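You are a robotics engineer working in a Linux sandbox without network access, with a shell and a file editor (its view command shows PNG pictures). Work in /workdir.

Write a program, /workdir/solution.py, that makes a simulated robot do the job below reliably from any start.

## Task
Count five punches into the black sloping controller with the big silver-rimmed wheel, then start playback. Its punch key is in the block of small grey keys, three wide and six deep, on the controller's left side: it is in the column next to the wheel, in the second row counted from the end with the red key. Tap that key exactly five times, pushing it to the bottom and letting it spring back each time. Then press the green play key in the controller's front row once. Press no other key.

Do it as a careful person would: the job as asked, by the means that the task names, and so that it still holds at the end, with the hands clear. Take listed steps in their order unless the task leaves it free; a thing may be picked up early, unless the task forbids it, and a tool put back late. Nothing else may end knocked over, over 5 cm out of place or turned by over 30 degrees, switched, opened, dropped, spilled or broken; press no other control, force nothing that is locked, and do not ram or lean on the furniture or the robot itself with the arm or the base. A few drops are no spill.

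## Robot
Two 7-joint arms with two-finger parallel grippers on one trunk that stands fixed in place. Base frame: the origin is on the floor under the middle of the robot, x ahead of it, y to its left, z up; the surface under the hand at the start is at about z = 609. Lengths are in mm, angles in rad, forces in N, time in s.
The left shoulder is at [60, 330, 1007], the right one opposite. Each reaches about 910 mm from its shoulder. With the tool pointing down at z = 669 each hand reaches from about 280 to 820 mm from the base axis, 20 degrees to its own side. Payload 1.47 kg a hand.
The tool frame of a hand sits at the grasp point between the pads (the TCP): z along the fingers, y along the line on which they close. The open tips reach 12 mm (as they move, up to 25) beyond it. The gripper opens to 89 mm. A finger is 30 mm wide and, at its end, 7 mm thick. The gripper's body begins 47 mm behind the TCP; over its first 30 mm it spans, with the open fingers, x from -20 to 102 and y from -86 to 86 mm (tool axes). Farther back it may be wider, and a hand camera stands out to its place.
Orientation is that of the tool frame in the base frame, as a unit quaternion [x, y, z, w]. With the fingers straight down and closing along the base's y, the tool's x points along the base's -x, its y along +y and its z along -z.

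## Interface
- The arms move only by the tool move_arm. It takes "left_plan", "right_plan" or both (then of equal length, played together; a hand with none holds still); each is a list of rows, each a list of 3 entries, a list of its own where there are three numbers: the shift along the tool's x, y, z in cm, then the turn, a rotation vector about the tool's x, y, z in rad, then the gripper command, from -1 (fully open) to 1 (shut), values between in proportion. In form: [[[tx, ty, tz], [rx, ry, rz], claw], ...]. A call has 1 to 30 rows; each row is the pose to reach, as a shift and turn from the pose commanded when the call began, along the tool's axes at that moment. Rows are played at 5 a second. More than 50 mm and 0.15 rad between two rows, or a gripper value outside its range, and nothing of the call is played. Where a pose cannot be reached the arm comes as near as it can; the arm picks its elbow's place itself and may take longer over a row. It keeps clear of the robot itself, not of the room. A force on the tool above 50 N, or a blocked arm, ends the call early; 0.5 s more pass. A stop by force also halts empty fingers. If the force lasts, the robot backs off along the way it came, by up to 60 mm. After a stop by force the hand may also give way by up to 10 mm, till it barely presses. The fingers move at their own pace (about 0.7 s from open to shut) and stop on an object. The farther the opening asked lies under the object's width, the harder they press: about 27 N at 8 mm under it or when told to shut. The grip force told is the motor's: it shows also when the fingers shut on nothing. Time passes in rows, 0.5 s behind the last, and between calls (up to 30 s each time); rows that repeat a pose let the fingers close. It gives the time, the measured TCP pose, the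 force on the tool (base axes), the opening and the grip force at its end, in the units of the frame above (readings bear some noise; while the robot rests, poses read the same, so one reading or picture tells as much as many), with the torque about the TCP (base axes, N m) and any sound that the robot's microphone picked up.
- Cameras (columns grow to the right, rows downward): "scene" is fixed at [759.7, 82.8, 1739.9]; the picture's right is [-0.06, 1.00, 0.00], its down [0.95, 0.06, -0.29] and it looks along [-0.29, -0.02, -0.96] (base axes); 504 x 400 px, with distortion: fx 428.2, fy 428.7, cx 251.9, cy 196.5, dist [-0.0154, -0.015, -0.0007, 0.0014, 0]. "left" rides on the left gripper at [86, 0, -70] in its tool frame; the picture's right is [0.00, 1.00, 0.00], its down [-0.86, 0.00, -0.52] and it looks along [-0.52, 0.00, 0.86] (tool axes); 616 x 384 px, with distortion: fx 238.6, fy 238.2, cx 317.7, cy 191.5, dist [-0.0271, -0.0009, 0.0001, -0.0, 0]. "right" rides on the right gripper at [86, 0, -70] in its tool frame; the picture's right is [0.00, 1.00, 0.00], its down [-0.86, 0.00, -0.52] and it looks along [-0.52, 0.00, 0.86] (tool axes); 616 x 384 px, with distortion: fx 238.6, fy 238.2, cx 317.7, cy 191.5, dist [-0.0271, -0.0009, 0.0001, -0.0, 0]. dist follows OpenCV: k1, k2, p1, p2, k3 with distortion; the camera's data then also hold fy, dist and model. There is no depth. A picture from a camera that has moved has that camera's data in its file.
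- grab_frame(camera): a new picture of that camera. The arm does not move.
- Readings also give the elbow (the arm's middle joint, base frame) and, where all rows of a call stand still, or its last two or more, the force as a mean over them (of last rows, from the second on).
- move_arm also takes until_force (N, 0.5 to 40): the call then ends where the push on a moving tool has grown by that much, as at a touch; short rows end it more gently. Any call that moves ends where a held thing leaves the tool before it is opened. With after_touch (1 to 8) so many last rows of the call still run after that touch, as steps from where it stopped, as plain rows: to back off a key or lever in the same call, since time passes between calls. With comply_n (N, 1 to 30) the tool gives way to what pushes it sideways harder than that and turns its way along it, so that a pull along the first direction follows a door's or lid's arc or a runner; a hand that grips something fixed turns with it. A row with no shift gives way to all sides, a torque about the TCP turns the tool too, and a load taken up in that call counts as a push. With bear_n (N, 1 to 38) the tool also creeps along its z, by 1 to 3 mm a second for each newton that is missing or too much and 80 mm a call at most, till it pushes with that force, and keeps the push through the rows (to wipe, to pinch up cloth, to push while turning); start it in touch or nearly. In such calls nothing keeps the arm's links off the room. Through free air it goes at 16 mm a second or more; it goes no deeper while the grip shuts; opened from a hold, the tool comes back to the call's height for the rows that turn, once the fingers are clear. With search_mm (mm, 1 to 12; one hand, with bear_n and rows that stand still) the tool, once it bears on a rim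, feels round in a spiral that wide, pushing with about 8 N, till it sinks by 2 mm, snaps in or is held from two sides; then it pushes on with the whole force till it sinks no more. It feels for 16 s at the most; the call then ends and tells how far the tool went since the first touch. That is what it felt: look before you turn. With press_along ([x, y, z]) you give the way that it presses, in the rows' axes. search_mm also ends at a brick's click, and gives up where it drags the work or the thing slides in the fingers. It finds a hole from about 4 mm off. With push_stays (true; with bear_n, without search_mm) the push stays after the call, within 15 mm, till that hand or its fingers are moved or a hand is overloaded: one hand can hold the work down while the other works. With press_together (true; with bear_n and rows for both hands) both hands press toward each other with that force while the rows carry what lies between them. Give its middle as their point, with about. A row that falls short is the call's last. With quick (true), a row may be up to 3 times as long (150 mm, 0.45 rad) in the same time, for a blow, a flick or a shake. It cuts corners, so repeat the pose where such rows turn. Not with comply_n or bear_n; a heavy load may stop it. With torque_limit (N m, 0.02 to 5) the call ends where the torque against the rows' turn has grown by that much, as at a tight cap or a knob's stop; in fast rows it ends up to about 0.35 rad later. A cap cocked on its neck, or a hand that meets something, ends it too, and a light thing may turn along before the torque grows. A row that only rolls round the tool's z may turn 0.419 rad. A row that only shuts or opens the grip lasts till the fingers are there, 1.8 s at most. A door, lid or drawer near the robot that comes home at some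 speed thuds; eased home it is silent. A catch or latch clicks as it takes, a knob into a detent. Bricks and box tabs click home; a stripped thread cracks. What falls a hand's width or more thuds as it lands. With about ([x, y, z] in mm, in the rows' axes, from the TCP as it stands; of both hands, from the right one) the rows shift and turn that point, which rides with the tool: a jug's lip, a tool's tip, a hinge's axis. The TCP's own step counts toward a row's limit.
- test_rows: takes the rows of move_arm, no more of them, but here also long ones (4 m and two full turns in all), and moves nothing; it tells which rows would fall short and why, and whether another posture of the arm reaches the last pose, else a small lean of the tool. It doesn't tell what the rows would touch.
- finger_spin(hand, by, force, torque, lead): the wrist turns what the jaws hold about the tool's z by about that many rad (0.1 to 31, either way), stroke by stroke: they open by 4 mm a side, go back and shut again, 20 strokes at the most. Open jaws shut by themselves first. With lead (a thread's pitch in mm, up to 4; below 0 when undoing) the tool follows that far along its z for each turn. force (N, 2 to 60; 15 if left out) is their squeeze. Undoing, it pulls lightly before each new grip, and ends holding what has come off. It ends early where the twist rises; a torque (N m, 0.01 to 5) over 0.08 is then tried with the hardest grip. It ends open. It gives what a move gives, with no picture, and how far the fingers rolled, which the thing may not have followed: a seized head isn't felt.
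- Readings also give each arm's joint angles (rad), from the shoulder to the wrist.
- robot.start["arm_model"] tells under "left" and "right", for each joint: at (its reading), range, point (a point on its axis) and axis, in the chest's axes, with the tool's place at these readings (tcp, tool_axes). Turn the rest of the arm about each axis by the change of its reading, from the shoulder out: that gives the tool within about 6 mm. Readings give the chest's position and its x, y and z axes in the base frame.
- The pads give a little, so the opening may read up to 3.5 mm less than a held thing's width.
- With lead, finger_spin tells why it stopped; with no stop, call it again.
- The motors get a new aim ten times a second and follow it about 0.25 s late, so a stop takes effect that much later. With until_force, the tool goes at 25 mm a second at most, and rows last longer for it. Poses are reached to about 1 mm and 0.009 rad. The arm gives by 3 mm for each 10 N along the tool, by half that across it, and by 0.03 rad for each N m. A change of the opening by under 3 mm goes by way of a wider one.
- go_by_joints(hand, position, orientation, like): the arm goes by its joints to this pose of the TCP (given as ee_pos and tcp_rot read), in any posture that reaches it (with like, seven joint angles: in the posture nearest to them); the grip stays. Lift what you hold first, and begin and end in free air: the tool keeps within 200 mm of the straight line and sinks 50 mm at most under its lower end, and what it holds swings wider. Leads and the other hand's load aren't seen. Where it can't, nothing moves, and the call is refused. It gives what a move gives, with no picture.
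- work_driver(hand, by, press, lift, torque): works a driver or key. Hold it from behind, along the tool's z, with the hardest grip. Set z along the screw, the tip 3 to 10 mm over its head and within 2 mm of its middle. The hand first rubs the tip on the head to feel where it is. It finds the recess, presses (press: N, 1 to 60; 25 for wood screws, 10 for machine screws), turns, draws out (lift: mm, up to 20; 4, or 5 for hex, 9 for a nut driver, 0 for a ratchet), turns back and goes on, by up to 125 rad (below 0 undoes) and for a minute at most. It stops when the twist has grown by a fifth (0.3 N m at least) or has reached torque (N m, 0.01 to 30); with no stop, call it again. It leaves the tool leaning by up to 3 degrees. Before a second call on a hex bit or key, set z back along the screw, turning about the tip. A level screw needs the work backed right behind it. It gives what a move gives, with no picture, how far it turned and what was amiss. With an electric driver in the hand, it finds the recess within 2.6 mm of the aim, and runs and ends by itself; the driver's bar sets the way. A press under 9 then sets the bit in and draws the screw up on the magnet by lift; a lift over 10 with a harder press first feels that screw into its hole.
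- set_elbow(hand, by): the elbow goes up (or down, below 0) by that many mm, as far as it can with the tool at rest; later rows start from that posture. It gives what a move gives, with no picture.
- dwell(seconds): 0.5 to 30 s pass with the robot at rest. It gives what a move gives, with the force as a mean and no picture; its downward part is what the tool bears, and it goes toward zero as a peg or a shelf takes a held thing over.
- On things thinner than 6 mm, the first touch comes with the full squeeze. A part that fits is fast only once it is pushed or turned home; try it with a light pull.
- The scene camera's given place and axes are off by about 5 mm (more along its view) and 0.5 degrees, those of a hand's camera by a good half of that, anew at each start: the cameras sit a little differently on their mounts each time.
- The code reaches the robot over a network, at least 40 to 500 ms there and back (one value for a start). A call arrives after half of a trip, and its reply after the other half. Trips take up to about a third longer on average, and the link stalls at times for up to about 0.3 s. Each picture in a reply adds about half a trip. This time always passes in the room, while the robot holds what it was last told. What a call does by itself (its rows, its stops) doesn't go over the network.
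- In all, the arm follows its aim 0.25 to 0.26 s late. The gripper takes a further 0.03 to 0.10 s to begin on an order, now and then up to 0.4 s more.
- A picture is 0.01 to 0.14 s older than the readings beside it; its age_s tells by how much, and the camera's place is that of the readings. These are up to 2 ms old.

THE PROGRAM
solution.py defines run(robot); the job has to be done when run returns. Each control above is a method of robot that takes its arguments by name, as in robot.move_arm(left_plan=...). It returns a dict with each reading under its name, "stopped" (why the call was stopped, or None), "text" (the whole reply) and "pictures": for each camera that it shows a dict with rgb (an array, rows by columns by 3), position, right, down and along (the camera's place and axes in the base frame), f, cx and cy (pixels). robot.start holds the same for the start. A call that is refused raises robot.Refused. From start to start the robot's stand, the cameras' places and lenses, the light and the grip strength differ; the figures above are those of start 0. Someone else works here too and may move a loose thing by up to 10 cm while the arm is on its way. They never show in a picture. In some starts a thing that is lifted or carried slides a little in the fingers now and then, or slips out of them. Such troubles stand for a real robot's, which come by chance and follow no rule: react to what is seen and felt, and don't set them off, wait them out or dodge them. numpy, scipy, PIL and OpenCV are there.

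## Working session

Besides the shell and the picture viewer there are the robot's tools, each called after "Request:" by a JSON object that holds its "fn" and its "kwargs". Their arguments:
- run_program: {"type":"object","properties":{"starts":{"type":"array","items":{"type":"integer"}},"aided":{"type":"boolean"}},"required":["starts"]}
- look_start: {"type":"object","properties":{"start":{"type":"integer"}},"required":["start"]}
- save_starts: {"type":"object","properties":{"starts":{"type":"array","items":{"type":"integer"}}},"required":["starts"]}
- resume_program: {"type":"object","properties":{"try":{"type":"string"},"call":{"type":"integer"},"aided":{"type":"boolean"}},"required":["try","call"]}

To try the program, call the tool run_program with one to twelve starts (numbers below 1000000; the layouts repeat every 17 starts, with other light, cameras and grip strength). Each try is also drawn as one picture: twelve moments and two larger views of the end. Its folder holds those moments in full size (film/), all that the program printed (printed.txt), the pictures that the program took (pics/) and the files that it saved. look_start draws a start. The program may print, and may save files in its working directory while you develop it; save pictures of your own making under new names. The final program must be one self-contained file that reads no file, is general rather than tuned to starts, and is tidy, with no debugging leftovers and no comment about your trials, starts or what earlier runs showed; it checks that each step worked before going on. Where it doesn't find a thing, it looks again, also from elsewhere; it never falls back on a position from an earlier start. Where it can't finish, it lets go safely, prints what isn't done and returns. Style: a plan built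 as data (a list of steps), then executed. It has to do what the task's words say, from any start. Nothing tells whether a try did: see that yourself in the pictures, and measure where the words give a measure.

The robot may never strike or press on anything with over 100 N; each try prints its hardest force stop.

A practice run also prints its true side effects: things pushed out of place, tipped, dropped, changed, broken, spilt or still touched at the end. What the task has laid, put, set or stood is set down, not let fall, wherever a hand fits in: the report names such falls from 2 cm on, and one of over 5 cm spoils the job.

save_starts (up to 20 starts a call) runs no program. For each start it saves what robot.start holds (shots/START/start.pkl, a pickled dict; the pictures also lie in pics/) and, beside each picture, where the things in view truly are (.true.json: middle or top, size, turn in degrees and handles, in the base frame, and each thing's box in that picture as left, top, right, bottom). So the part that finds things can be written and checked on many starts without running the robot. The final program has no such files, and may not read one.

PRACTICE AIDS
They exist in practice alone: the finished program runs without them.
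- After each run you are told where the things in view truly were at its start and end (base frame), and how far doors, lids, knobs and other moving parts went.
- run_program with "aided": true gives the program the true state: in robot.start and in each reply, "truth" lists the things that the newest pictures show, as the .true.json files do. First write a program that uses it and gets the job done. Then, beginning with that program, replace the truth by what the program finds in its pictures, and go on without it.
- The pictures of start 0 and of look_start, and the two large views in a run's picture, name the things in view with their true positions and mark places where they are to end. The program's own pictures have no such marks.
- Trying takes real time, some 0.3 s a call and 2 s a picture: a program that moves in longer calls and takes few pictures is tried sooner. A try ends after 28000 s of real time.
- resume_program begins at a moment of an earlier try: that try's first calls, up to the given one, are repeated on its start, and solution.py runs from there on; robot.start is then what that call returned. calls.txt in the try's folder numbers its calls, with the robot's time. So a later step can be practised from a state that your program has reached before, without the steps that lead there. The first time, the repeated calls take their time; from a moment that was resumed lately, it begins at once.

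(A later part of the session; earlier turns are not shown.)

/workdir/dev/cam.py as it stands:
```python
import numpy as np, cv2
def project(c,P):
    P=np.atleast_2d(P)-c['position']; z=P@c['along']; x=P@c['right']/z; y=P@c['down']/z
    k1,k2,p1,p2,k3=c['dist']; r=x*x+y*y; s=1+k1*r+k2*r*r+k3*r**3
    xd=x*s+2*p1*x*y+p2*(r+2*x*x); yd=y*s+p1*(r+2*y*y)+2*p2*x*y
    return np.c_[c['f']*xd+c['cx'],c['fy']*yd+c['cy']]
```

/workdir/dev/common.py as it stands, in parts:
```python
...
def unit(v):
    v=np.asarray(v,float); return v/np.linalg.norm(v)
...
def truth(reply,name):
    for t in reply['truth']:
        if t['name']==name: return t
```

Request:
{"fn": "run_program", "kwargs": {"starts": [0,1,2,3,4,5], "aided": true}}

```text
start 0: the program ran to its end; ended at 22 s after 17 calls; force stops 0; side effects: none; picture: runs/006_start0/film.png
truly, at the start (base frame, mm): play key middle [781.0, -9.0, 847.0], slid to -0.0 (shut 0.0, open 2.0); space key middle [670.0, -230.0, 789.0], slid to -0.0 (shut 0.0, open 2.0); alt key middle [671.0, -159.0, 789.0], slid to -0.0 (shut 0.0, open 2.0); meta key middle [671.0, -133.0, 789.0], slid to -0.0 (shut 0.0, open 2.0); alt key middle [669.0, -300.0, 789.0], slid to -0.0 (shut 0.0, open 2.0); letter b key middle [690.0, -221.0, 791.0], slid to -0.0 (shut 0.0, open 2.0); letter v key middle [690.0, -203.0, 791.0], slid to -0.0 (shut 0.0, open 2.0); letter n key middle [690.0, -240.0, 791.0], slid to -0.0 (shut 0.0, open 2.0); letter c key middle [690.0, -184.0, 791.0], slid to -0.0 (shut 0.0, open 2.0); letter m key middle [689.0, -259.0, 791.0], slid to -0.0 (shut 0.0, open 2.0); ctrl key middle [671.0, -107.0, 789.0], slid to -0.0 (shut 0.0, open 2.0); menu key middle [669.0, -326.0, 789.0], slid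 to -0.0 (shut 0.0, open 2.0); letter x key middle [690.0, -165.0, 791.0], slid to -0.0 (shut 0.0, open 2.0); comma key middle [689.0, -278.0, 791.0], slid to -0.0 (shut 0.0, open 2.0); letter z key middle [691.0, -146.0, 791.0], slid to -0.0 (shut 0.0, open 2.0); full stop key middle [689.0, -297.0, 791.0], slid to -0.0 (shut 0.0, open 2.0)
truly, at the end (base frame, mm): punch key middle [814.0, 25.0, 861.0], slid to -0.0 (shut 0.0, open 2.0); stop key middle [774.0, 16.0, 847.0], slid to -0.0 (shut 0.0, open 2.0); rewind key middle [788.0, -33.0, 847.0], slid to -0.0 (shut 0.0, open 2.0); controller shift key middle [799.0, 21.0, 856.0], slid to -0.0 (shut 0.0, open 2.0); replace key middle [795.0, 37.0, 856.0], slid to -0.0 (shut 0.0, open 2.0); record key middle [767.0, 40.0, 847.0], slid to -0.0 (shut 0.0, open 2.0); forward key middle [795.0, -58.0, 847.0], slid to -0.0 (shut 0.0, open 2.0); jog wheel middle [836.0, -21.0, 870.0], turned to -0.0 degrees (shut 0.0, open 360.0); nudge key middle [809.0, 41.0, 861.0], slid to -0.0 (shut 0.0, open 2.0); drop key middle [790.0, 52.0, 856.0], slid to -0.0 (shut 0.0, open 2.0); touch key middle [828.0, 30.0, 867.0], slid to -0.0 (shut 0.0, open 2.0); trim key middle [805.0, 56.0, 861.0], slid to -0.0 (shut 0.0, open 2.0); write key middle [824.0, 45.0, 867.0], slid to -0.0 (shut 0.0, open 2.0); solo key middle [843.0, 34.0, 872.0], slid to -0.0 (shut 0.0, open 2.0); read key middle [819.0, 60.0, 867.0], slid to -0.0 (shut 0.0, open 2.0); controller mute key middle [838.0, 49.0, 872.0], slid to -0.0 (shut 0.0, open 2.0)
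truly, parts that move: play key slides from 0 (shut) to 2 (open) mm: -0 at the start, -0 to -0 on the way, -0 at the end; space key slides from 0 (shut) to 2 (open) mm: -0 at the start, -0 to -0 on the way, -0 at the end; alt key slides from 0 (shut) to 2 (open) mm: -0 at the start, -0 to -0 on the way, -0 at the end; meta key slides from 0 (shut) to 2 (open) mm: -0 at the start, -0 to -0 on the way, -0 at the end; letter b key slides from 0 (shut) to 2 (open) mm: -0 at the start, -0 to -0 on the way, -0 at the end; letter v key slides from 0 (shut) to 2 (open) mm: -0 at the start, -0 to -0 on the way, -0 at the end; letter n key slides from 0 (shut) to 2 (open) mm: -0 at the start, -0 to -0 on the way, -0 at the end; letter c key slides from 0 (shut) to 2 (open) mm: -0 at the start, -0 to -0 on the way, -0 at the end
None [ 0.3 -0.1  0.7] [1.419, 0.764, -1.107, 1.735, 1.255, 0.314, -0.611]
None [ 0.2  0.8 -0.4] [0.967, 0.81, -0.771, 1.553, 1.632, 0.508, -1.592]
None [-0.1  0.2 -0.7] [1.288, 1.009, -0.995, 1.557, 2.859, 0.209, -2.026]
None [-0.1 -0.9  0.6] [1.396, 1.306, -1.306, 1.429, 1.114, 0.525, 0.433]
None [ 0.1 -0.9 -0.7] [1.203, 1.004, -1.089, 1.445, 1.15, 0.67, -0.405]
None [-0.   1.8  0.6] [1.234, 0.951, -0.918, 1.578, 1.496, 0.241, -0.77]
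None [ 2.1  0.1 -0.5] [1.042, 1.218, -0.981, 1.159, 1.34, 0.384, -0.454]
None [-0.4  0.4  1.8] [1.108, 1.063, -0.881, 1.41, 1.491, 0.276, -0.737]

start 1: the program ran to its end; ended at 17 s after 17 calls; force stops 0; side effects: none; picture: runs/006_start1/film.png
truly, at the start (base frame, mm): play key middle [731.0, -9.0, 847.0], slid to -0.0 (shut 0.0, open 2.0); alt key middle [621.0, -159.0, 789.0], slid to -0.0 (shut 0.0, open 2.0); meta key middle [621.0, -133.0, 789.0], slid to -0.0 (shut 0.0, open 2.0); ctrl key middle [621.0, -107.0, 789.0], slid to -0.0 (shut 0.0, open 2.0); space key middle [620.0, -230.0, 789.0], slid to -0.0 (shut 0.0, open 2.0); letter x key middle [640.0, -165.0, 791.0], slid to -0.0 (shut 0.0, open 2.0); letter z key middle [641.0, -146.0, 791.0], slid to -0.0 (shut 0.0, open 2.0); letter c key middle [640.0, -184.0, 791.0], slid to -0.0 (shut 0.0, open 2.0); shift key middle [641.0, -115.0, 791.0], slid to -0.0 (shut 0.0, open 2.0); letter v key middle [640.0, -203.0, 791.0], slid to -0.0 (shut 0.0, open 2.0); letter b key middle [640.0, -221.0, 791.0], slid to -0.0 (shut 0.0, open 2.0); letter s key middle [659.0, -156.0, 793.0], slid to -0.0 (shut 0.0, open 2.0); letter n key middle [640.0, -240.0, 791.0], slid to -0.0 (shut 0.0, open 2.0); letter d key middle [658.0, -175.0, 793.0], slid to -0.0 (shut 0.0, open 2.0); letter a key middle [659.0, -137.0, 793.0], slid to -0.0 (shut 0.0, open 2.0); letter f key middle [658.0, -193.0, 793.0], slid to -0.0 (shut 0.0, open 2.0)
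truly, at the end (base frame, mm): punch key middle [764.0, 25.0, 861.0], slid to -0.0 (shut 0.0, open 2.0); play key middle [731.0, -9.0, 847.0], slid to -0.0 (shut 0.0, open 2.0); rewind key middle [738.0, -33.0, 847.0], slid to -0.0 (shut 0.0, open 2.0); stop key middle [724.0, 16.0, 847.0], slid to -0.0 (shut 0.0, open 2.0); controller shift key middle [749.0, 21.0, 856.0], slid to -0.0 (shut 0.0, open 2.0); replace key middle [745.0, 37.0, 856.0], slid to -0.0 (shut 0.0, open 2.0); forward key middle [745.0, -58.0, 847.0], slid to -0.0 (shut 0.0, open 2.0); record key middle [717.0, 40.0, 847.0], slid to -0.0 (shut 0.0, open 2.0); jog wheel middle [786.0, -21.0, 870.0], turned to -0.0 degrees (shut 0.0, open 360.0); nudge key middle [759.0, 41.0, 861.0], slid to -0.0 (shut 0.0, open 2.0); drop key middle [740.0, 52.0, 856.0], slid to -0.0 (shut 0.0, open 2.0); touch key middle [778.0, 30.0, 867.0], slid to -0.0 (shut 0.0, open 2.0); trim key middle [755.0, 56.0, 861.0], slid to -0.0 (shut 0.0, open 2.0); write key middle [774.0, 45.0, 867.0], slid to -0.0 (shut 0.0, open 2.0); solo key middle [793.0, 34.0, 872.0], slid to -0.0 (shut 0.0, open 2.0); read key middle [769.0, 60.0, 867.0], slid to -0.0 (shut 0.0, open 2.0)
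truly, parts that move: play key slides from 0 (shut) to 2 (open) mm: -0 at the start, -0 to -0 on the way, -0 at the end; alt key slides from 0 (shut) to 2 (open) mm: -0 at the start, -0 to -0 on the way, -0 at the end; meta key slides from 0 (shut) to 2 (open) mm: -0 at the start, -0 to -0 on the way, -0 at the end; ctrl key slides from 0 (shut) to 2 (open) mm: -0 at the start, -0 to -0 on the way, -0 at the end; space key slides from 0 (shut) to 2 (open) mm: -0 at the start, -0 to -0 on the way, -0 at the end; letter x key slides from 0 (shut) to 2 (open) mm: -0 at the start, -0 to -0 on the way, -0 at the end; letter z key slides from 0 (shut) to 2 (open) mm: -0 at the start, -0 to -0 on the way, -0 at the end; letter c key slides from 0 (shut) to 2 (open) mm: -0 at the start, -0 to -0 on the way, -0 at the end
None [ 0.3  0.1 -0. ] [1.616, 0.672, -1.187, 1.918, 1.265, 0.232, -0.63]
None [-0.2 -1.1 -0.3] [1.119, 0.691, -0.836, 1.761, 1.724, 0.468, -1.71]
None [-0.1  1.3  0.4] [1.473, 0.951, -1.086, 1.759, 2.936, 0.248, -2.073]
None [ 0.4 -1.4  0.6] [0.834, 1.169, -0.321, 0.562, 2.733, -0.883, -1.868]
None [ 0.   0.9 -0.9] [0.464, 1.054, 0.295, 0.613, 2.634, -0.939, -2.693]
None [-0.   0.2  0.4] [0.77, 0.688, -0.197, 1.408, 2.491, -0.297, -2.189]
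None [-0.3 -0.1  0.5] [0.515, 1.22, 0.34, 0.464, 2.351, -0.702, -2.515]
None [-0.2  0.2  1.2] [0.639, 0.831, -0.084, 1.206, 2.505, -0.328, -2.281]

start 2: the program ran to its end; ended at 17 s after 17 calls; force stops 0; side effects: none; picture: runs/006_start2/film.png
truly, at the start (base frame, mm): punch key middle [763.0, -24.0, 861.0], slid to -0.0 (shut 0.0, open 2.0); play key middle [731.0, -59.0, 847.0], slid to -0.0 (shut 0.0, open 2.0); trackpad middle [635.0, 149.0, 784.0], turned -87.0 degrees; c two piano key middle [488.0, 103.0, 670.0], turned to -0.0 degrees (shut 0.0, open 3.0); c sharp two piano key middle [523.0, 91.0, 678.0], turned to -0.0 degrees (shut 0.0, open 3.0); synth power switch middle [613.0, 160.0, 702.0], turned to 14.0 degrees (shut -14.0, open 14.0); d two piano key middle [487.0, 78.0, 670.0], turned to -0.0 degrees (shut 0.0, open 3.0); d sharp two piano key middle [523.0, 64.0, 678.0], turned to -0.0 degrees (shut 0.0, open 3.0); e two piano key middle [488.0, 52.0, 670.0], turned to -0.0 degrees (shut 0.0, open 3.0); record key middle [717.0, -10.0, 847.0], slid to -0.0 (shut 0.0, open 2.0); f two piano key middle [487.0, 33.0, 670.0], turned to -0.0 degrees (shut 0.0, open 3.0); drop key middle [740.0, 2.0, 856.0], slid to -0.0 (shut 0.0, open 2.0); f sharp two piano key middle [523.0, 22.0, 678.0], turned to -0.0 degrees (shut 0.0, open 3.0); pitch wheel middle [616.0, 101.0, 685.0], turned to 0.0 degrees (shut -35.0, open 35.0); trim key middle [755.0, 6.0, 861.0], slid to -0.0 (shut 0.0, open 2.0); g two piano key middle [486.0, 8.0, 670.0], turned to -0.0 degrees (shut 0.0, open 3.0)
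truly, at the end (base frame, mm): punch key middle [763.0, -24.0, 861.0], slid to -0.0 (shut 0.0, open 2.0); play key middle [731.0, -59.0, 847.0], slid to -0.0 (shut 0.0, open 2.0); rewind key middle [738.0, -83.0, 847.0], slid to -0.0 (shut 0.0, open 2.0); stop key middle [724.0, -34.0, 847.0], slid to -0.0 (shut 0.0, open 2.0); controller shift key middle [749.0, -29.0, 856.0], slid to -0.0 (shut 0.0, open 2.0); forward key middle [745.0, -108.0, 847.0], slid to -0.0 (shut 0.0, open 2.0); replace key middle [745.0, -13.0, 856.0], slid to -0.0 (shut 0.0, open 2.0); record key middle [717.0, -10.0, 847.0], slid to -0.0 (shut 0.0, open 2.0); jog wheel middle [786.0, -71.0, 870.0], turned to -0.0 degrees (shut 0.0, open 360.0); nudge key middle [759.0, -9.0, 861.0], slid to -0.0 (shut 0.0, open 2.0); drop key middle [740.0, 2.0, 856.0], slid to -0.0 (shut 0.0, open 2.0); touch key middle [778.0, -20.0, 867.0], slid to -0.0 (shut 0.0, open 2.0); trim key middle [755.0, 6.0, 861.0], slid to -0.0 (shut 0.0, open 2.0); write key middle [774.0, -5.0, 867.0], slid to -0.0 (shut 0.0, open 2.0); solo key middle [793.0, -16.0, 872.0], slid to -0.0 (shut 0.0, open 2.0); read key middle [769.0, 11.0, 867.0], slid to -0.0 (shut 0.0, open 2.0)
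truly, parts that move: punch key slides from 0 (shut) to 2 (open) mm: -0 at the start, -0 to -0 on the way, -0 at the end; play key slides from 0 (shut) to 2 (open) mm: -0 at the start, -0 to -0 on the way, -0 at the end; c two piano key turns from 0 (shut) to 3 (open) degrees: -0 at the start, -0 to -0 on the way, -0 at the end; c sharp two piano key turns from 0 (shut) to 3 (open) degrees: -0 at the start, -0 to -0 on the way, -0 at the end; synth power switch turns from -14 (shut) to 14 (open) degrees: 14 at the start, 14 to 14 on the way, 14 at the end; d two piano key turns from 0 (shut) to 3 (open) degrees: -0 at the start, -0 to -0 on the way, -0 at the end; d sharp two piano key turns from 0 (shut) to 3 (open) degrees: -0 at the start, -0 to -0 on the way, -0 at the end; e two piano key turns from 0 (shut) to 3 (open) degrees: -0 at the start, -0 to -0 on the way, -0 at the end
None [-0.2  0.1 -0. ] [1.635, 0.63, -1.264, 1.991, 1.421, 0.269, -0.85]
None [ 0.4 -0.5 -0. ] [1.175, 0.724, -1.014, 1.838, 1.808, 0.62, -1.784]
None [-1.1  0.6  1.2] [1.487, 0.904, -1.138, 1.908, 2.889, 0.368, -2.082]
None [ 1.6 -0.   1. ] [0.899, 0.922, -0.41, 1.044, 2.717, -0.646, -1.824]
None [-0.1 -2.1 -1.5] [0.291, 0.843, 0.382, 1.018, 2.564, -0.775, -2.641]
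None [0.1 0.3 0.8] [0.696, 0.585, -0.18, 1.578, 2.403, -0.206, -2.161]
None [ 0.8  1.6 -0.6] [0.415, 0.939, 0.258, 0.998, 2.271, -0.478, -2.299]
None [-1.7 -1.6 -0.4] [0.59, 0.712, -0.077, 1.442, 2.276, -0.218, -2.084]

start 3: the program ran to its end; ended at 18 s after 17 calls; force stops 0; side effects: none; picture: runs/006_start3/film.png
truly, at the start (base frame, mm): play key middle [781.0, -9.0, 847.0], slid to -0.0 (shut 0.0, open 2.0)
truly, at the end (base frame, mm): punch key middle [813.0, 26.0, 861.0], slid to -0.0 (shut 0.0, open 2.0); play key middle [781.0, -9.0, 847.0], slid to -0.0 (shut 0.0, open 2.0); rewind key middle [788.0, -33.0, 847.0], slid to -0.0 (shut 0.0, open 2.0); stop key middle [774.0, 16.0, 847.0], slid to -0.0 (shut 0.0, open 2.0); controller shift key middle [799.0, 21.0, 856.0], slid to -0.0 (shut 0.0, open 2.0); replace key middle [795.0, 37.0, 856.0], slid to -0.0 (shut 0.0, open 2.0); forward key middle [795.0, -58.0, 847.0], slid to -0.0 (shut 0.0, open 2.0); record key middle [767.0, 40.0, 847.0], slid to -0.0 (shut 0.0, open 2.0); jog wheel middle [836.0, -21.0, 870.0], turned to -0.0 degrees (shut 0.0, open 360.0); nudge key middle [809.0, 41.0, 861.0], slid to -0.0 (shut 0.0, open 2.0); drop key middle [790.0, 52.0, 856.0], slid to -0.0 (shut 0.0, open 2.0); touch key middle [828.0, 30.0, 867.0], slid to -0.0 (shut 0.0, open 2.0); trim key middle [805.0, 56.0, 861.0], slid to -0.0 (shut 0.0, open 2.0); write key middle [824.0, 45.0, 867.0], slid to -0.0 (shut 0.0, open 2.0); solo key middle [843.0, 34.0, 872.0], slid to -0.0 (shut 0.0, open 2.0); read key middle [819.0, 61.0, 867.0], slid to -0.0 (shut 0.0, open 2.0)
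truly, parts that move: play key slides from 0 (shut) to 2 (open) mm: -0 at the start, -0 to -0 on the way, -0 at the end; stop key slides from 0 (shut) to 2 (open) mm: -0 at the start, -0 to -0 on the way, -0 at the end; rewind key slides from 0 (shut) to 2 (open) mm: -0 at the start, -0 to -0 on the way, -0 at the end; record key slides from 0 (shut) to 2 (open) mm: -0 at the start, -0 to -0 on the way, -0 at the end; forward key slides from 0 (shut) to 2 (open) mm: -0 at the start, -0 to -0 on the way, -0 at the end; jog wheel turns from 0 (shut) to 360 (open) degrees: -0 at the start, -0 to -0 on the way, -0 at the end; track fader slides from 0 (shut) to 96 (open) mm: 76.8 at the start, 76.8 to 76.8 on the way, 76.8 at the end; backtick key slides from 0 (shut) to 2 (open) mm: -0 at the start, -0 to -0 on the way, -0 at the end
None [ 0.7 -0.4  0.7] [1.347, 0.677, -0.983, 1.754, 1.098, 0.227, -0.534]
None [-0.9 -0.  -0.8] [0.803, 0.721, -0.518, 1.557, 1.487, 0.382, -1.595]
None [0.7 1.1 0.2] [1.234, 0.953, -0.927, 1.539, 2.937, 0.187, -2.185]
None [ 0.3 -1.   0.9] [1.395, 1.302, -1.302, 1.429, 1.103, 0.52, 0.442]
None [-0.7  0.6 -0.1] [1.204, 0.997, -1.08, 1.449, 1.14, 0.658, -0.401]
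None [ 0.5 -0.3  0.1] [1.216, 0.935, -0.895, 1.58, 1.504, 0.232, -0.794]
None [-0.5  0.1 -0.7] [1.051, 1.21, -0.972, 1.175, 1.326, 0.372, -0.45]
None [ 0.  -1.1  0.3] [1.098, 1.056, -0.86, 1.41, 1.487, 0.26, -0.747]

start 4: the program ran to its end; ended at 19 s after 17 calls; force stops 0; side effects: none; picture: runs/006_start4/film.png
truly, at the start (base frame, mm): punch key middle [764.0, 25.0, 861.0], slid to -0.0 (shut 0.0, open 2.0); play key middle [731.0, -9.0, 847.0], slid to -0.0 (shut 0.0, open 2.0); alt key middle [621.0, -159.0, 789.0], slid to -0.0 (shut 0.0, open 2.0); meta key middle [621.0, -133.0, 789.0], slid to -0.0 (shut 0.0, open 2.0); ctrl key middle [621.0, -107.0, 789.0], slid to -0.0 (shut 0.0, open 2.0); trackpad middle [635.0, 199.0, 784.0], turned -87.0 degrees; space key middle [620.0, -230.0, 789.0], slid to -0.0 (shut 0.0, open 2.0); letter z key middle [641.0, -146.0, 791.0], slid to -0.0 (shut 0.0, open 2.0); letter x key middle [640.0, -165.0, 791.0], slid to -0.0 (shut 0.0, open 2.0); shift key middle [641.0, -115.0, 791.0], slid to -0.0 (shut 0.0, open 2.0); letter c key middle [640.0, -184.0, 791.0], slid to -0.0 (shut 0.0, open 2.0); letter v key middle [640.0, -203.0, 791.0], slid to -0.0 (shut 0.0, open 2.0); letter b key middle [640.0, -221.0, 791.0], slid to -0.0 (shut 0.0, open 2.0); letter n key middle [640.0, -240.0, 791.0], slid to -0.0 (shut 0.0, open 2.0); letter s key middle [659.0, -156.0, 793.0], slid to -0.0 (shut 0.0, open 2.0); letter a key middle [659.0, -137.0, 793.0], slid to -0.0 (shut 0.0, open 2.0)
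truly, at the end (base frame, mm): punch key middle [764.0, 25.0, 861.0], slid to -0.0 (shut 0.0, open 2.0); play key middle [731.0, -9.0, 847.0], slid to -0.0 (shut 0.0, open 2.0); stop key middle [724.0, 16.0, 847.0], slid to -0.0 (shut 0.0, open 2.0); rewind key middle [738.0, -33.0, 847.0], slid to -0.0 (shut 0.0, open 2.0); controller shift key middle [749.0, 21.0, 856.0], slid to -0.0 (shut 0.0, open 2.0); replace key middle [745.0, 37.0, 856.0], slid to -0.0 (shut 0.0, open 2.0); record key middle [717.0, 40.0, 847.0], slid to -0.0 (shut 0.0, open 2.0); forward key middle [745.0, -58.0, 847.0], slid to -0.0 (shut 0.0, open 2.0); nudge key middle [759.0, 41.0, 861.0], slid to -0.0 (shut 0.0, open 2.0); jog wheel middle [786.0, -21.0, 870.0], turned to -0.0 degrees (shut 0.0, open 360.0); drop key middle [740.0, 52.0, 856.0], slid to -0.0 (shut 0.0, open 2.0); touch key middle [778.0, 30.0, 867.0], slid to -0.0 (shut 0.0, open 2.0); trim key middle [755.0, 56.0, 861.0], slid to -0.0 (shut 0.0, open 2.0); write key middle [774.0, 45.0, 867.0], slid to -0.0 (shut 0.0, open 2.0); solo key middle [793.0, 34.0, 872.0], slid to -0.0 (shut 0.0, open 2.0); read key middle [769.0, 60.0, 867.0], slid to -0.0 (shut 0.0, open 2.0)
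truly, parts that move: punch key slides from 0 (shut) to 2 (open) mm: -0 at the start, -0 to -0 on the way, -0 at the end; play key slides from 0 (shut) to 2 (open) mm: -0 at the start, -0 to -0 on the way, -0 at the end; alt key slides from 0 (shut) to 2 (open) mm: -0 at the start, -0 to -0 on the way, -0 at the end; meta key slides from 0 (shut) to 2 (open) mm: -0 at the start, -0 to -0 on the way, -0 at the end; ctrl key slides from 0 (shut) to 2 (open) mm: -0 at the start, -0 to -0 on the way, -0 at the end; space key slides from 0 (shut) to 2 (open) mm: -0 at the start, -0 to -0 on the way, -0 at the end; letter z key slides from 0 (shut) to 2 (open) mm: -0 at the start, -0 to -0 on the way, -0 at the end; letter x key slides from 0 (shut) to 2 (open) mm: -0 at the start, -0 to -0 on the way, -0 at the end
None [ 0.4 -0.4  0.5] [1.564, 0.593, -1.098, 1.936, 1.138, 0.159, -0.567]
None [-0.7 -0.8 -1.3] [0.939, 0.6, -0.585, 1.756, 1.639, 0.34, -1.74]
None [-1.1  1.3  1.3] [1.452, 0.916, -1.061, 1.754, 3.002, 0.234, -2.178]
None [ 1.2 -0.1 -0.7] [0.81, 1.216, -0.279, 0.469, 2.705, -0.927, -1.885]
None [ 0.9 -0.6  0. ] [0.469, 1.054, 0.258, 0.602, 2.679, -0.939, -2.71]
None [-0.7  1.4 -0.2] [0.749, 0.681, -0.159, 1.422, 2.429, -0.293, -2.147]
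None [ 0.  -3.5 -0.3] [0.501, 1.176, 0.337, 0.552, 2.325, -0.674, -2.468]
None [0.5 2.6 0.9] [0.599, 0.836, 0.014, 1.21, 2.33, -0.361, -2.15]

start 5: the program ran to its end; ended at 19 s after 17 calls; force stops 0; side effects: none; picture: runs/006_start5/film.png
truly, at the start (base frame, mm): play key middle [731.0, -59.0, 847.0], slid to -0.0 (shut 0.0, open 2.0); alt key middle [620.0, -209.0, 789.0], slid to -0.0 (shut 0.0, open 2.0); space key middle [620.0, -280.0, 789.0], slid to -0.0 (shut 0.0, open 2.0); meta key middle [621.0, -183.0, 789.0], slid to -0.0 (shut 0.0, open 2.0); ctrl key middle [621.0, -157.0, 789.0], slid to -0.0 (shut 0.0, open 2.0); letter c key middle [640.0, -234.0, 791.0], slid to -0.0 (shut 0.0, open 2.0); letter v key middle [640.0, -253.0, 791.0], slid to -0.0 (shut 0.0, open 2.0); letter x key middle [640.0, -215.0, 791.0], slid to -0.0 (shut 0.0, open 2.0); letter b key middle [640.0, -271.0, 791.0], slid to -0.0 (shut 0.0, open 2.0); letter z key middle [641.0, -196.0, 791.0], slid to -0.0 (shut 0.0, open 2.0); letter n key middle [640.0, -290.0, 791.0], slid to -0.0 (shut 0.0, open 2.0); alt key middle [619.0, -350.0, 789.0], slid to -0.0 (shut 0.0, open 2.0); letter m key middle [639.0, -309.0, 791.0], slid to -0.0 (shut 0.0, open 2.0); shift key middle [641.0, -165.0, 791.0], slid to -0.0 (shut 0.0, open 2.0); comma key middle [639.0, -328.0, 791.0], slid to -0.0 (shut 0.0, open 2.0); letter f key middle [658.0, -243.0, 793.0], slid to -0.0 (shut 0.0, open 2.0)
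truly, at the end (base frame, mm): punch key middle [763.0, -25.0, 861.0], slid to -0.0 (shut 0.0, open 2.0); play key middle [731.0, -59.0, 847.0], slid to -0.0 (shut 0.0, open 2.0); rewind key middle [738.0, -83.0, 847.0], slid to -0.0 (shut 0.0, open 2.0); stop key middle [724.0, -34.0, 847.0], slid to -0.0 (shut 0.0, open 2.0); controller shift key middle [749.0, -29.0, 856.0], slid to -0.0 (shut 0.0, open 2.0); replace key middle [745.0, -13.0, 856.0], slid to -0.0 (shut 0.0, open 2.0); forward key middle [745.0, -108.0, 847.0], slid to -0.0 (shut 0.0, open 2.0); record key middle [717.0, -10.0, 847.0], slid to -0.0 (shut 0.0, open 2.0); jog wheel middle [786.0, -71.0, 870.0], turned to -0.0 degrees (shut 0.0, open 360.0); nudge key middle [759.0, -9.0, 861.0], slid to -0.0 (shut 0.0, open 2.0); drop key middle [740.0, 2.0, 856.0], slid to -0.0 (shut 0.0, open 2.0); touch key middle [778.0, -20.0, 867.0], slid to -0.0 (shut 0.0, open 2.0); trim key middle [755.0, 6.0, 861.0], slid to -0.0 (shut 0.0, open 2.0); write key middle [774.0, -5.0, 867.0], slid to -0.0 (shut 0.0, open 2.0); solo key middle [793.0, -16.0, 872.0], slid to -0.0 (shut 0.0, open 2.0); read key middle [769.0, 10.0, 867.0], slid to -0.0 (shut 0.0, open 2.0)
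truly, parts that move: play key slides from 0 (shut) to 2 (open) mm: -0 at the start, -0 to -0 on the way, -0 at the end; alt key slides from 0 (shut) to 2 (open) mm: -0 at the start, -0 to -0 on the way, -0 at the end; space key slides from 0 (shut) to 2 (open) mm: -0 at the start, -0 to -0 on the way, -0 at the end; meta key slides from 0 (shut) to 2 (open) mm: -0 at the start, -0 to -0 on the way, -0 at the end; ctrl key slides from 0 (shut) to 2 (open) mm: -0 at the start, -0 to -0 on the way, -0 at the end; letter c key slides from 0 (shut) to 2 (open) mm: -0 at the start, -0 to -0 on the way, -0 at the end; letter v key slides from 0 (shut) to 2 (open) mm: -0 at the start, -0 to -0 on the way, -0 at the end; letter x key slides from 0 (shut) to 2 (open) mm: -0 at the start, -0 to -0 on the way, -0 at the end
None [-0.  -0.4  0.4] [1.433, 0.401, -0.965, 2.044, 1.037, 0.047, -0.635]
None [-0.2  0.2 -0.5] [0.696, 0.496, -0.37, 1.824, 1.592, 0.298, -1.861]
None [ 0.7 -0.2 -0. ] [1.319, 0.717, -0.953, 1.881, 3.053, 0.325, -2.454]
None [-0.1 -0.1  0.9] [0.953, 0.929, -0.525, 1.065, 2.848, -0.614, -1.895]
None [ 0.1 -0.  -0.3] [0.307, 0.848, 0.356, 0.993, 2.601, -0.784, -2.665]
None [-0.5  0.6 -0.3] [0.717, 0.588, -0.209, 1.576, 2.45, -0.201, -2.197]
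None [ 0.1 -0.2  0.4] [0.417, 0.939, 0.244, 0.984, 2.32, -0.485, -2.346]
None [ 0.3 -0.6  0.9] [0.576, 0.717, -0.068, 1.421, 2.327, -0.223, -2.143]
```

```bash
cd /workdir; cat > dev/rect.py <<'EOF'
import sys; sys.path.insert(0,'dev')
import cv2,numpy as np,pickle
from cam import *
from common import *
n=unit([-0.325,-0.091,0.94]); u=-unit(np.cross([0,0,1],n))
if u[1]>0: u=-u
v=np.cross(n,u); B=np.c_[u,v,n]
rows=[]
for s in (1,2,4):
    log=pickle.load(open(f'runs/006_start{s}/log.pkl','rb'))
    punch=np.array(truth(log[0][1],'play key')['centre'])+[32.6,34.3,14.3]+n*1.7
    o=[]
    for i in (0,1,2,6):
        c=log[i][1]['pictures']['right']
        U,V=np.meshgrid(np.arange(-55,125,.4),np.arange(100,-65,-.4))
        q=project(c,punch+np.c_[U.ravel(),V.ravel(),0*U.ravel()]@B.T).astype(np.float32).reshape(*U.shape,2)
        im=cv2.remap(c['rgb'][:,:,::-1],q[...,0],q[...,1],cv2.INTER_CUBIC)
        o.append(np.clip((im/255.)**0.6*255,0,255).astype(np.uint8))
    rows.append(np.hstack(o))
cv2.imwrite('pics/z.png',np.vstack(rows))
EOF
python3 dev/rect.py
```

```text
(no output)
```

View /workdir/pics/z.png

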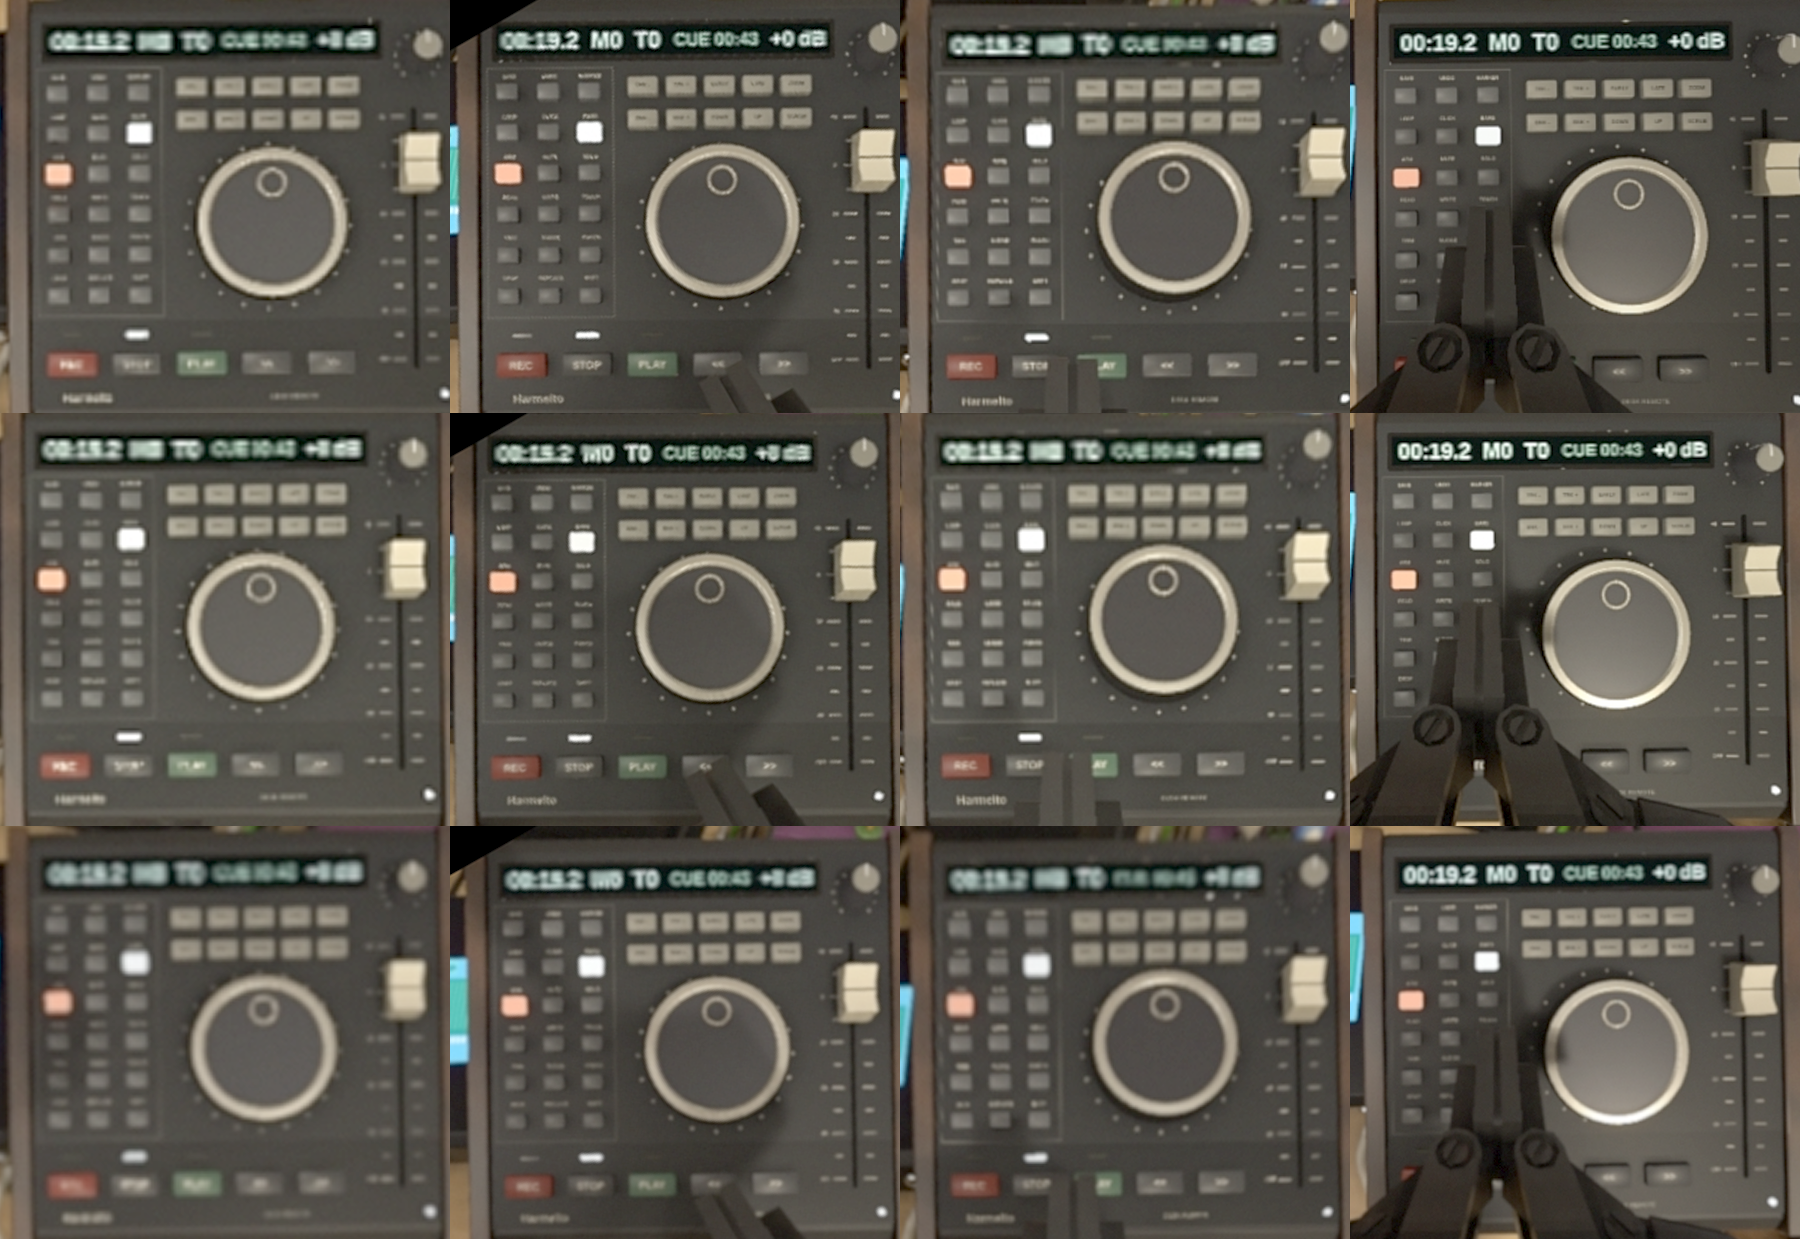

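```bash
cd /workdir; cat > dev/vision.py <<'EOF'
from collections import namedtuple

import cv2
import numpy as np
from scipy.optimize import least_squares
from scipy.spatial.transform import Rotation

# ---------------------------------------------------------------------------
# The controller's face, in mm. Panel axes: u to the right, v up the slope,
# n out of the face. The origin is the middle of the punch key's top.
# ---------------------------------------------------------------------------
Mark = namedtuple("Mark", "name at size weight")
Pose = namedtuple("Pose", "origin axes")

SLOPE = np.radians(20.0)
SMALL_PITCH = 16.0
WHEEL = Mark("wheel", (52.0, 11.5, 9.0), (59.0, 59.0), 2.0)
WHEEL_RIM = 4.2
SMALL_KEYS = {
    (column, row): Mark("small", (SMALL_PITCH * (column - 3), SMALL_PITCH * (row - 2), 0.0), (8.5, 6.5), 0.5)
    for column in (1, 2, 3) for row in range(1, 7)
}
FRONT_KEYS = {
    name: Mark("front", (-27.0 + 25.6 * i, -43.0, 0.5), (19.0, 9.0), 1.0 if name in ("record", "play") else 0.4)
    for i, name in enumerate(("record", "stop", "play", "rewind", "forward"))
}
PALE_KEYS = [Mark("pale", (20.5 + 15.0 * i, v, 0.0), (12.0, 7.5), 1.0) for i in range(5) for v in (53.5, 66.5)]
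MARKS = [WHEEL, *SMALL_KEYS.values(), *FRONT_KEYS.values(), *PALE_KEYS]
MARK_AT = np.array([mark.at for mark in MARKS])
MARK_WEIGHT = np.array([mark.weight for mark in MARKS])
NO_MOUNT = np.zeros(6)


def turn(rotvec):
    return Rotation.from_rotvec(rotvec).as_matrix()


def to_base(pose, points):
    return pose.origin + np.asarray(points, float) @ pose.axes.T


def nudged(pose, change):
    """The pose shifted by change[:3] and turned by change[3:], along its own axes."""
    return Pose(to_base(pose, change[:3]), pose.axes @ turn(change[3:]))


def resting_axes(heading):
    """Panel axes of a controller that stands level with its slope rising toward this heading."""
    return turn([0, 0, heading - np.pi / 2]) @ turn([SLOPE, 0, 0])


class View:
    """One picture with its camera. `mount` corrects the camera's stated pose."""

    def __init__(self, picture, on_hand):
        self.rgb = np.asarray(picture["rgb"], np.float32)
        self.light = np.sqrt(self.rgb.max(axis=2))
        self.stated = Pose(np.array(picture["position"], float),
                           np.column_stack([picture["right"], picture["down"], picture["along"]]))
        self.focal = np.array([picture["f"], picture.get("fy", picture["f"])])
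        self.centre = np.array([picture["cx"], picture["cy"]])
        self.dist = np.array(picture.get("dist", np.zeros(5)), float)
        self.on_hand = on_hand

    def project(self, points, mount):
        camera = nudged(self.stated, mount)
        local = (points - camera.origin) @ camera.axes
        depth = np.maximum(local[..., 2], 1.0)
        x, y = np.clip(local[..., 0] / depth, -2, 2), np.clip(local[..., 1] / depth, -2, 2)
        k1, k2, p1, p2, k3 = self.dist
        r2 = x * x + y * y
        radial = 1 + r2 * (k1 + r2 * (k2 + r2 * k3))
        bent = np.stack([x * radial + 2 * p1 * x * y + p2 * (r2 + 2 * x * x),
                         y * radial + 2 * p2 * x * y + p1 * (r2 + 2 * y * y)], axis=-1)
        return bent * self.focal + self.centre

    def point_at(self, pixel, depth, mount):
        matrix = np.array([[self.focal[0], 0, self.centre[0]], [0, self.focal[1], self.centre[1]], [0, 0, 1]])
        x, y = cv2.undistortPoints(np.array([[pixel]], float), matrix, self.dist).ravel()
        return to_base(nudged(self.stated, mount), depth * np.array([x, y, 1.0]))

    def shows(self, pixels):
        """Which pixels lie in the picture and clear of the shut fingers at its lower middle."""
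        height, width = self.light.shape
        inside = ((pixels >= 1) & (pixels <= [width - 2, height - 2])).all(axis=-1)
        if not self.on_hand:
            return inside
        x, y = np.moveaxis((pixels - self.centre) / self.focal, -1, 0)
        return inside & ((y < 0.07) | (np.abs(x) > 0.11 + 0.9 * np.maximum(y - 0.16, 0)))


def sample(image, pixels):
    pixels = pixels.astype(np.float32)
    return cv2.remap(image, pixels[..., 0], pixels[..., 1], cv2.INTER_LINEAR, borderMode=cv2.BORDER_REPLICATE)


def grid(half_u, half_v, step):
    columns, rows = round(half_u / step), round(half_v / step)
    return np.meshgrid(np.arange(-columns, columns + 1) * step, np.arange(-rows, rows + 1) * step)


def drawing(mark, step, blur):
    """A mark drawn bright on dark, `step` mm to a pixel."""
    half_u, half_v = np.array(mark.size) / 2
    margin = 6.0 if mark is WHEEL else 2.0
    u, v = grid(half_u + margin, half_v + margin, step)
    if mark is WHEEL:
        inside = WHEEL_RIM / 2 - np.abs(np.hypot(u, v) - (half_u - WHEEL_RIM / 2))
    else:
        inside = np.minimum(half_u - np.abs(u), half_v - np.abs(v))
    return (0.5 + 0.5 * np.tanh(inside / blur)).astype(np.float32)


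def measure_marks(view, panel, mount, reach):
    """Indices and pixels of the marks found within `reach` mm of where the panel's pose puts them."""
    mm_per_pixel = np.linalg.norm(panel.origin - view.stated.origin) / view.focal[0]
    step = max(0.35, mm_per_pixel / 3)
    span = int(np.ceil(reach / step))
    found, pixels = [], []
    for index, mark in enumerate(MARKS):
        corners = np.array([[a * mark.size[0] / 2, b * mark.size[1] / 2, 0] for a in (-1, 1) for b in (-1, 1)])
        if mark is WHEEL:
            corners *= 0.7
        if not view.shows(view.project(to_base(panel, mark.at + corners), mount)).all():
            continue
        template = drawing(mark, step, 1.2 * mm_per_pixel)
        u, v = grid((template.shape[1] // 2 + span) * step, (template.shape[0] // 2 + span) * step, step)
        patch = sample(view.light, view.project(to_base(panel, mark.at + np.stack([u, v, 0 * u], axis=-1)), mount))
        score = cv2.matchTemplate(patch, template, cv2.TM_CCOEFF_NORMED)
        row, column = np.unravel_index(score.argmax(), score.shape)
        if score[row, column] < 0.45 or not (0 < row < 2 * span and 0 < column < 2 * span):
            continue
        shift = [column - span + peak(score[row, column - 1:column + 2]),
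                 row - span + peak(score[row - 1:row + 2, column]), 0]
        found.append(index)
        pixels.append(view.project(to_base(panel, mark.at + step * np.array(shift)), mount))
    return np.array(found, int), np.array(pixels).reshape(-1, 2)


def peak(three):
    """Offset of the top of a parabola through three evenly spaced values."""
    return 0.5 * (three[0] - three[2]) / min(three[0] - 2 * three[1] + three[2], -1e-9)


Sighting = namedtuple("Sighting", "view found pixels panel")


def misfit(sighting, panel, mount):
    return sighting.view.project(to_base(panel, MARK_AT[sighting.found]), mount) - sighting.pixels


def fit(sightings, panel, mount, free_mount=False):
    """The panel's pose, and if asked the camera's mount, that best explain the sightings."""
    def residuals(x):
        pose, correction = nudged(panel, x[:6]), x[6:] if free_mount else mount
        parts = [(misfit(s, pose, correction) * MARK_WEIGHT[s.found, None]).ravel() for s in sightings]
        parts.append(10 * (pose.axes[2] - resting_axes(0)[2]))
        if free_mount:
            parts.append(0.2 * correction / [3, 3, 3, 0.006, 0.006, 0.006])
        return np.concatenate(parts)

    first = np.r_[np.zeros(6), mount] if free_mount else np.zeros(6)
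    x = least_squares(residuals, first, loss="soft_l1", f_scale=0.4, x_scale="jac", max_nfev=60).x
    return nudged(panel, x[:6]), x[6:] if free_mount else mount


def track(view, panel, mount):
    """Refines a nearby guess of the panel's pose in one picture; None if the picture does not bear it out."""
    for reach in (5.5, 3.5, 2.5):
        found, pixels = measure_marks(view, panel, mount, reach)
        if len(found) < 12:
            return None
        sighting = Sighting(view, found, pixels, panel)
        panel, _ = fit([sighting], panel, mount)
    agree = np.linalg.norm(misfit(sighting, panel, mount), axis=1) < 1.5
    kinds = [MARKS[index].name for index in found[agree]]
    if "wheel" not in kinds or kinds.count("pale") < 4 or kinds.count("small") < 5 or len(kinds) < 15:
        return None
    return Sighting(view, found[agree], pixels[agree], panel)


def wheel_candidates(view, mount):
    """Middles of the rings that look most like the wheel's rim, placed in depth by their size."""
    step = 2.8
    template = drawing(WHEEL, step, step)
    rings = []
    for depth in np.geomspace(100, 1700, 60):
        zoom = depth / view.focal[0] / step
        if zoom > 1.6:
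            break
        image = cv2.resize(view.light, None, fx=zoom, fy=zoom,
                           interpolation=cv2.INTER_AREA if zoom < 1 else cv2.INTER_LINEAR)
        score = cv2.matchTemplate(image, template, cv2.TM_CCOEFF_NORMED)
        tops = (score > 0.35) & (score == cv2.dilate(score, np.ones((9, 9), np.uint8)))
        for row, column in zip(*np.nonzero(tops)):
            pixel = (np.array([column, row]) + template.shape[0] / 2) / zoom - 0.5
            rings.append((score[row, column], depth, pixel))
    kept = []
    for _, depth, pixel in sorted(rings, key=lambda ring: -ring[0]):
        if all(np.linalg.norm(pixel - other) > 6 for _, other in kept):
            kept.append((depth, pixel))
        if len(kept) == 5:
            break
    return kept


def search(view, mount):
    """Finds the controller anywhere in a picture: a ring first, then the heading at which the keys fit round it."""
    around = np.array([[0, 0, 0], [1, 0, 0], [-1, 0, 0], [0, 1, 0], [0, -1, 0]])
    probes = np.array([mark.at + around * np.r_[np.array(mark.size) / 2 + 2, 0] for mark in MARKS[1:]]) - WHEEL.at
    headings = np.array([resting_axes(heading) for heading in np.radians(np.arange(0, 360, 2.0))])
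    turned = np.einsum("hij,mpj->hmpi", headings, probes)
    for depth, pixel in wheel_candidates(view, mount):
        guesses = []
        for scale in np.arange(0.88, 1.13, 0.02):
            middle = view.point_at(pixel, depth * scale, mount)
            pixels = view.project(middle + turned, mount)
            light = sample(view.light, pixels.reshape(len(headings), -1, 2)).reshape(pixels.shape[:-1])
            contrast = np.clip(light[..., 0] - np.median(light[..., 1:], axis=-1), -1.5, 1.5)
            score = (contrast * view.shows(pixels[:, :, 0])).sum(axis=1)
            axes = headings[score.argmax()]
            guesses.append((score.max(), Pose(middle - axes @ WHEEL.at, axes)))
        for _, guess in sorted(guesses, key=lambda pair: -pair[0])[:2]:
            sighting = track(view, guess, mount)
            if sighting:
                return sighting
    return None
EOF
cat > dev/test1.py <<'EOF'
import sys,time; sys.path.insert(0,'dev')
import pickle,json
from vision import *
np.set_printoptions(precision=1,suppress=True,linewidth=200)
n=np.array([-0.325,-0.091,0.94])
for s in range(17):
    d=pickle.load(open(f'shots/{s}/start.pkl','rb'))
    play=[t for t in json.load(open(f'shots/{s}/pics/000_scene.true.json'))['things'] if t['name']=='play key'][0]
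    punch=np.array(play['centre'])+[32.6,34.3,14.3]+n*1.7
    out=[]
    for c in ('scene','left','right'):
        t=time.time(); r=search(View(d['pictures'][c],False),NO_MOUNT)
        out.append(f"{c} {None if r is None else (len(r.found),r.panel.origin-punch,round(float(np.degrees(np.arctan2(*r.panel.axes[1::-1,1]))),1))} {time.time()-t:.1f}s")
    print(s,*out)
EOF
python3 dev/test1.py | sed 's/array//g'
```

```text
0 scene (33, ([-6.4, -4. ,  1.7]), 15.8) 0.5s left None 1.1s right None 1.2s
1 scene (34, ([-5.9, -5.6, -4.6]), 16.1) 0.4s left (34, ([ 3.7,  2.4, -6.6]), 15.7) 0.5s right (20, ([-1.4,  0.5,  4.9]), 15.5) 0.6s
2 scene None 1.5s left None 0.8s right (34, ([-0.1, -3.3, -4.2]), 15.5) 0.5s
3 scene (34, ([-2.8, -5.8, -2. ]), 15.9) 0.5s left (34, ([ 1.6, -1. , -4.2]), 15.6) 0.5s right (33, ([ 2.5, -2.8, -5.1]), 15.3) 0.5s
4 scene (34, ([-7.3,  7.1, -0.4]), 16.1) 0.5s left (34, ([ 0.5, -3.3, -3.4]), 15.4) 0.5s right (32, ([  6.1,  -0.3, -10. ]), 15.8) 0.4s
5 scene (34, ([-11.4, -11.5,  -8.9]), 16.2) 0.5s left (33, ([ 2. , -1. , -5.4]), 15.5) 0.4s right None 1.1s
6 scene (34, ([-2.3,  0.4,  6.3]), 15.8) 0.5s left None 1.3s right (34, ([-0.8,  1.6, -1.9]), 15.7) 0.5s
7 scene (34, ([-3.3, -3.6,  1.1]), 15.9) 0.4s left (33, ([ 2. ,  3. , -3.6]), 15.7) 0.4s right (33, ([ 2.1,  1.7, -2.6]), 15.4) 0.5s
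8 scene (32, ([-13.7,   5.2,  -5.6]), 16.3) 0.4s left None 1.2s right (26, ([-1. ,  0.6,  2.4]), 15.3) 0.5s
9 scene (34, ([ -1.8, -10.6,   5.2]), 15.9) 0.5s left None 1.3s right (33, ([ 0.4,  0.1, -2.7]), 15.3) 0.5s
10 scene (30, ([ 1. , -1.9,  1.5]), 15.9) 0.5s left (33, ([ 3.7, -4.2, -4.7]), 15.9) 0.5s right (34, ([-2. , -2.1, -8.3]), 15.5) 0.4s
11 scene None 1.6s left None 1.0s right (25, ([ 2.2,  0.4, -8.4]), 15.4) 0.5s
12 scene (28, ([-8.4,  1.4, -2.6]), 16.2) 0.4s left (33, ([ 1.7,  2.2, -0.9]), 15.5) 0.5s right (28, ([ 4.2,  3.3, -5.3]), 15.6) 0.5s
13 scene (33, ([-1.1, -0.2, -0.6]), 15.4) 0.4s left None 0.8s right (26, ([1. , 2. , 1.1]), 15.7) 0.5s
14 scene (34, ([-1.4,  1.6,  9. ]), 16.7) 0.5s left None 1.0s right (19, ([ 11.9,   2.3, -10.7]), 15.3) 0.7s
15 scene (34, ([ 5.5,  2.7, -0.9]), 15.9) 0.5s left (34, ([-2.5, -1.4, -4.5]), 15.8) 0.5s right (26, ([ 1.8,  0.6, -4.3]), 15.3) 0.5s
16 scene (34, ([ 0.9,  4.8, -6.1]), 16.2) 0.5s left None 1.4s right (23, ([ 0.6,  3.4, -4.5]), 15.3) 0.5s
```

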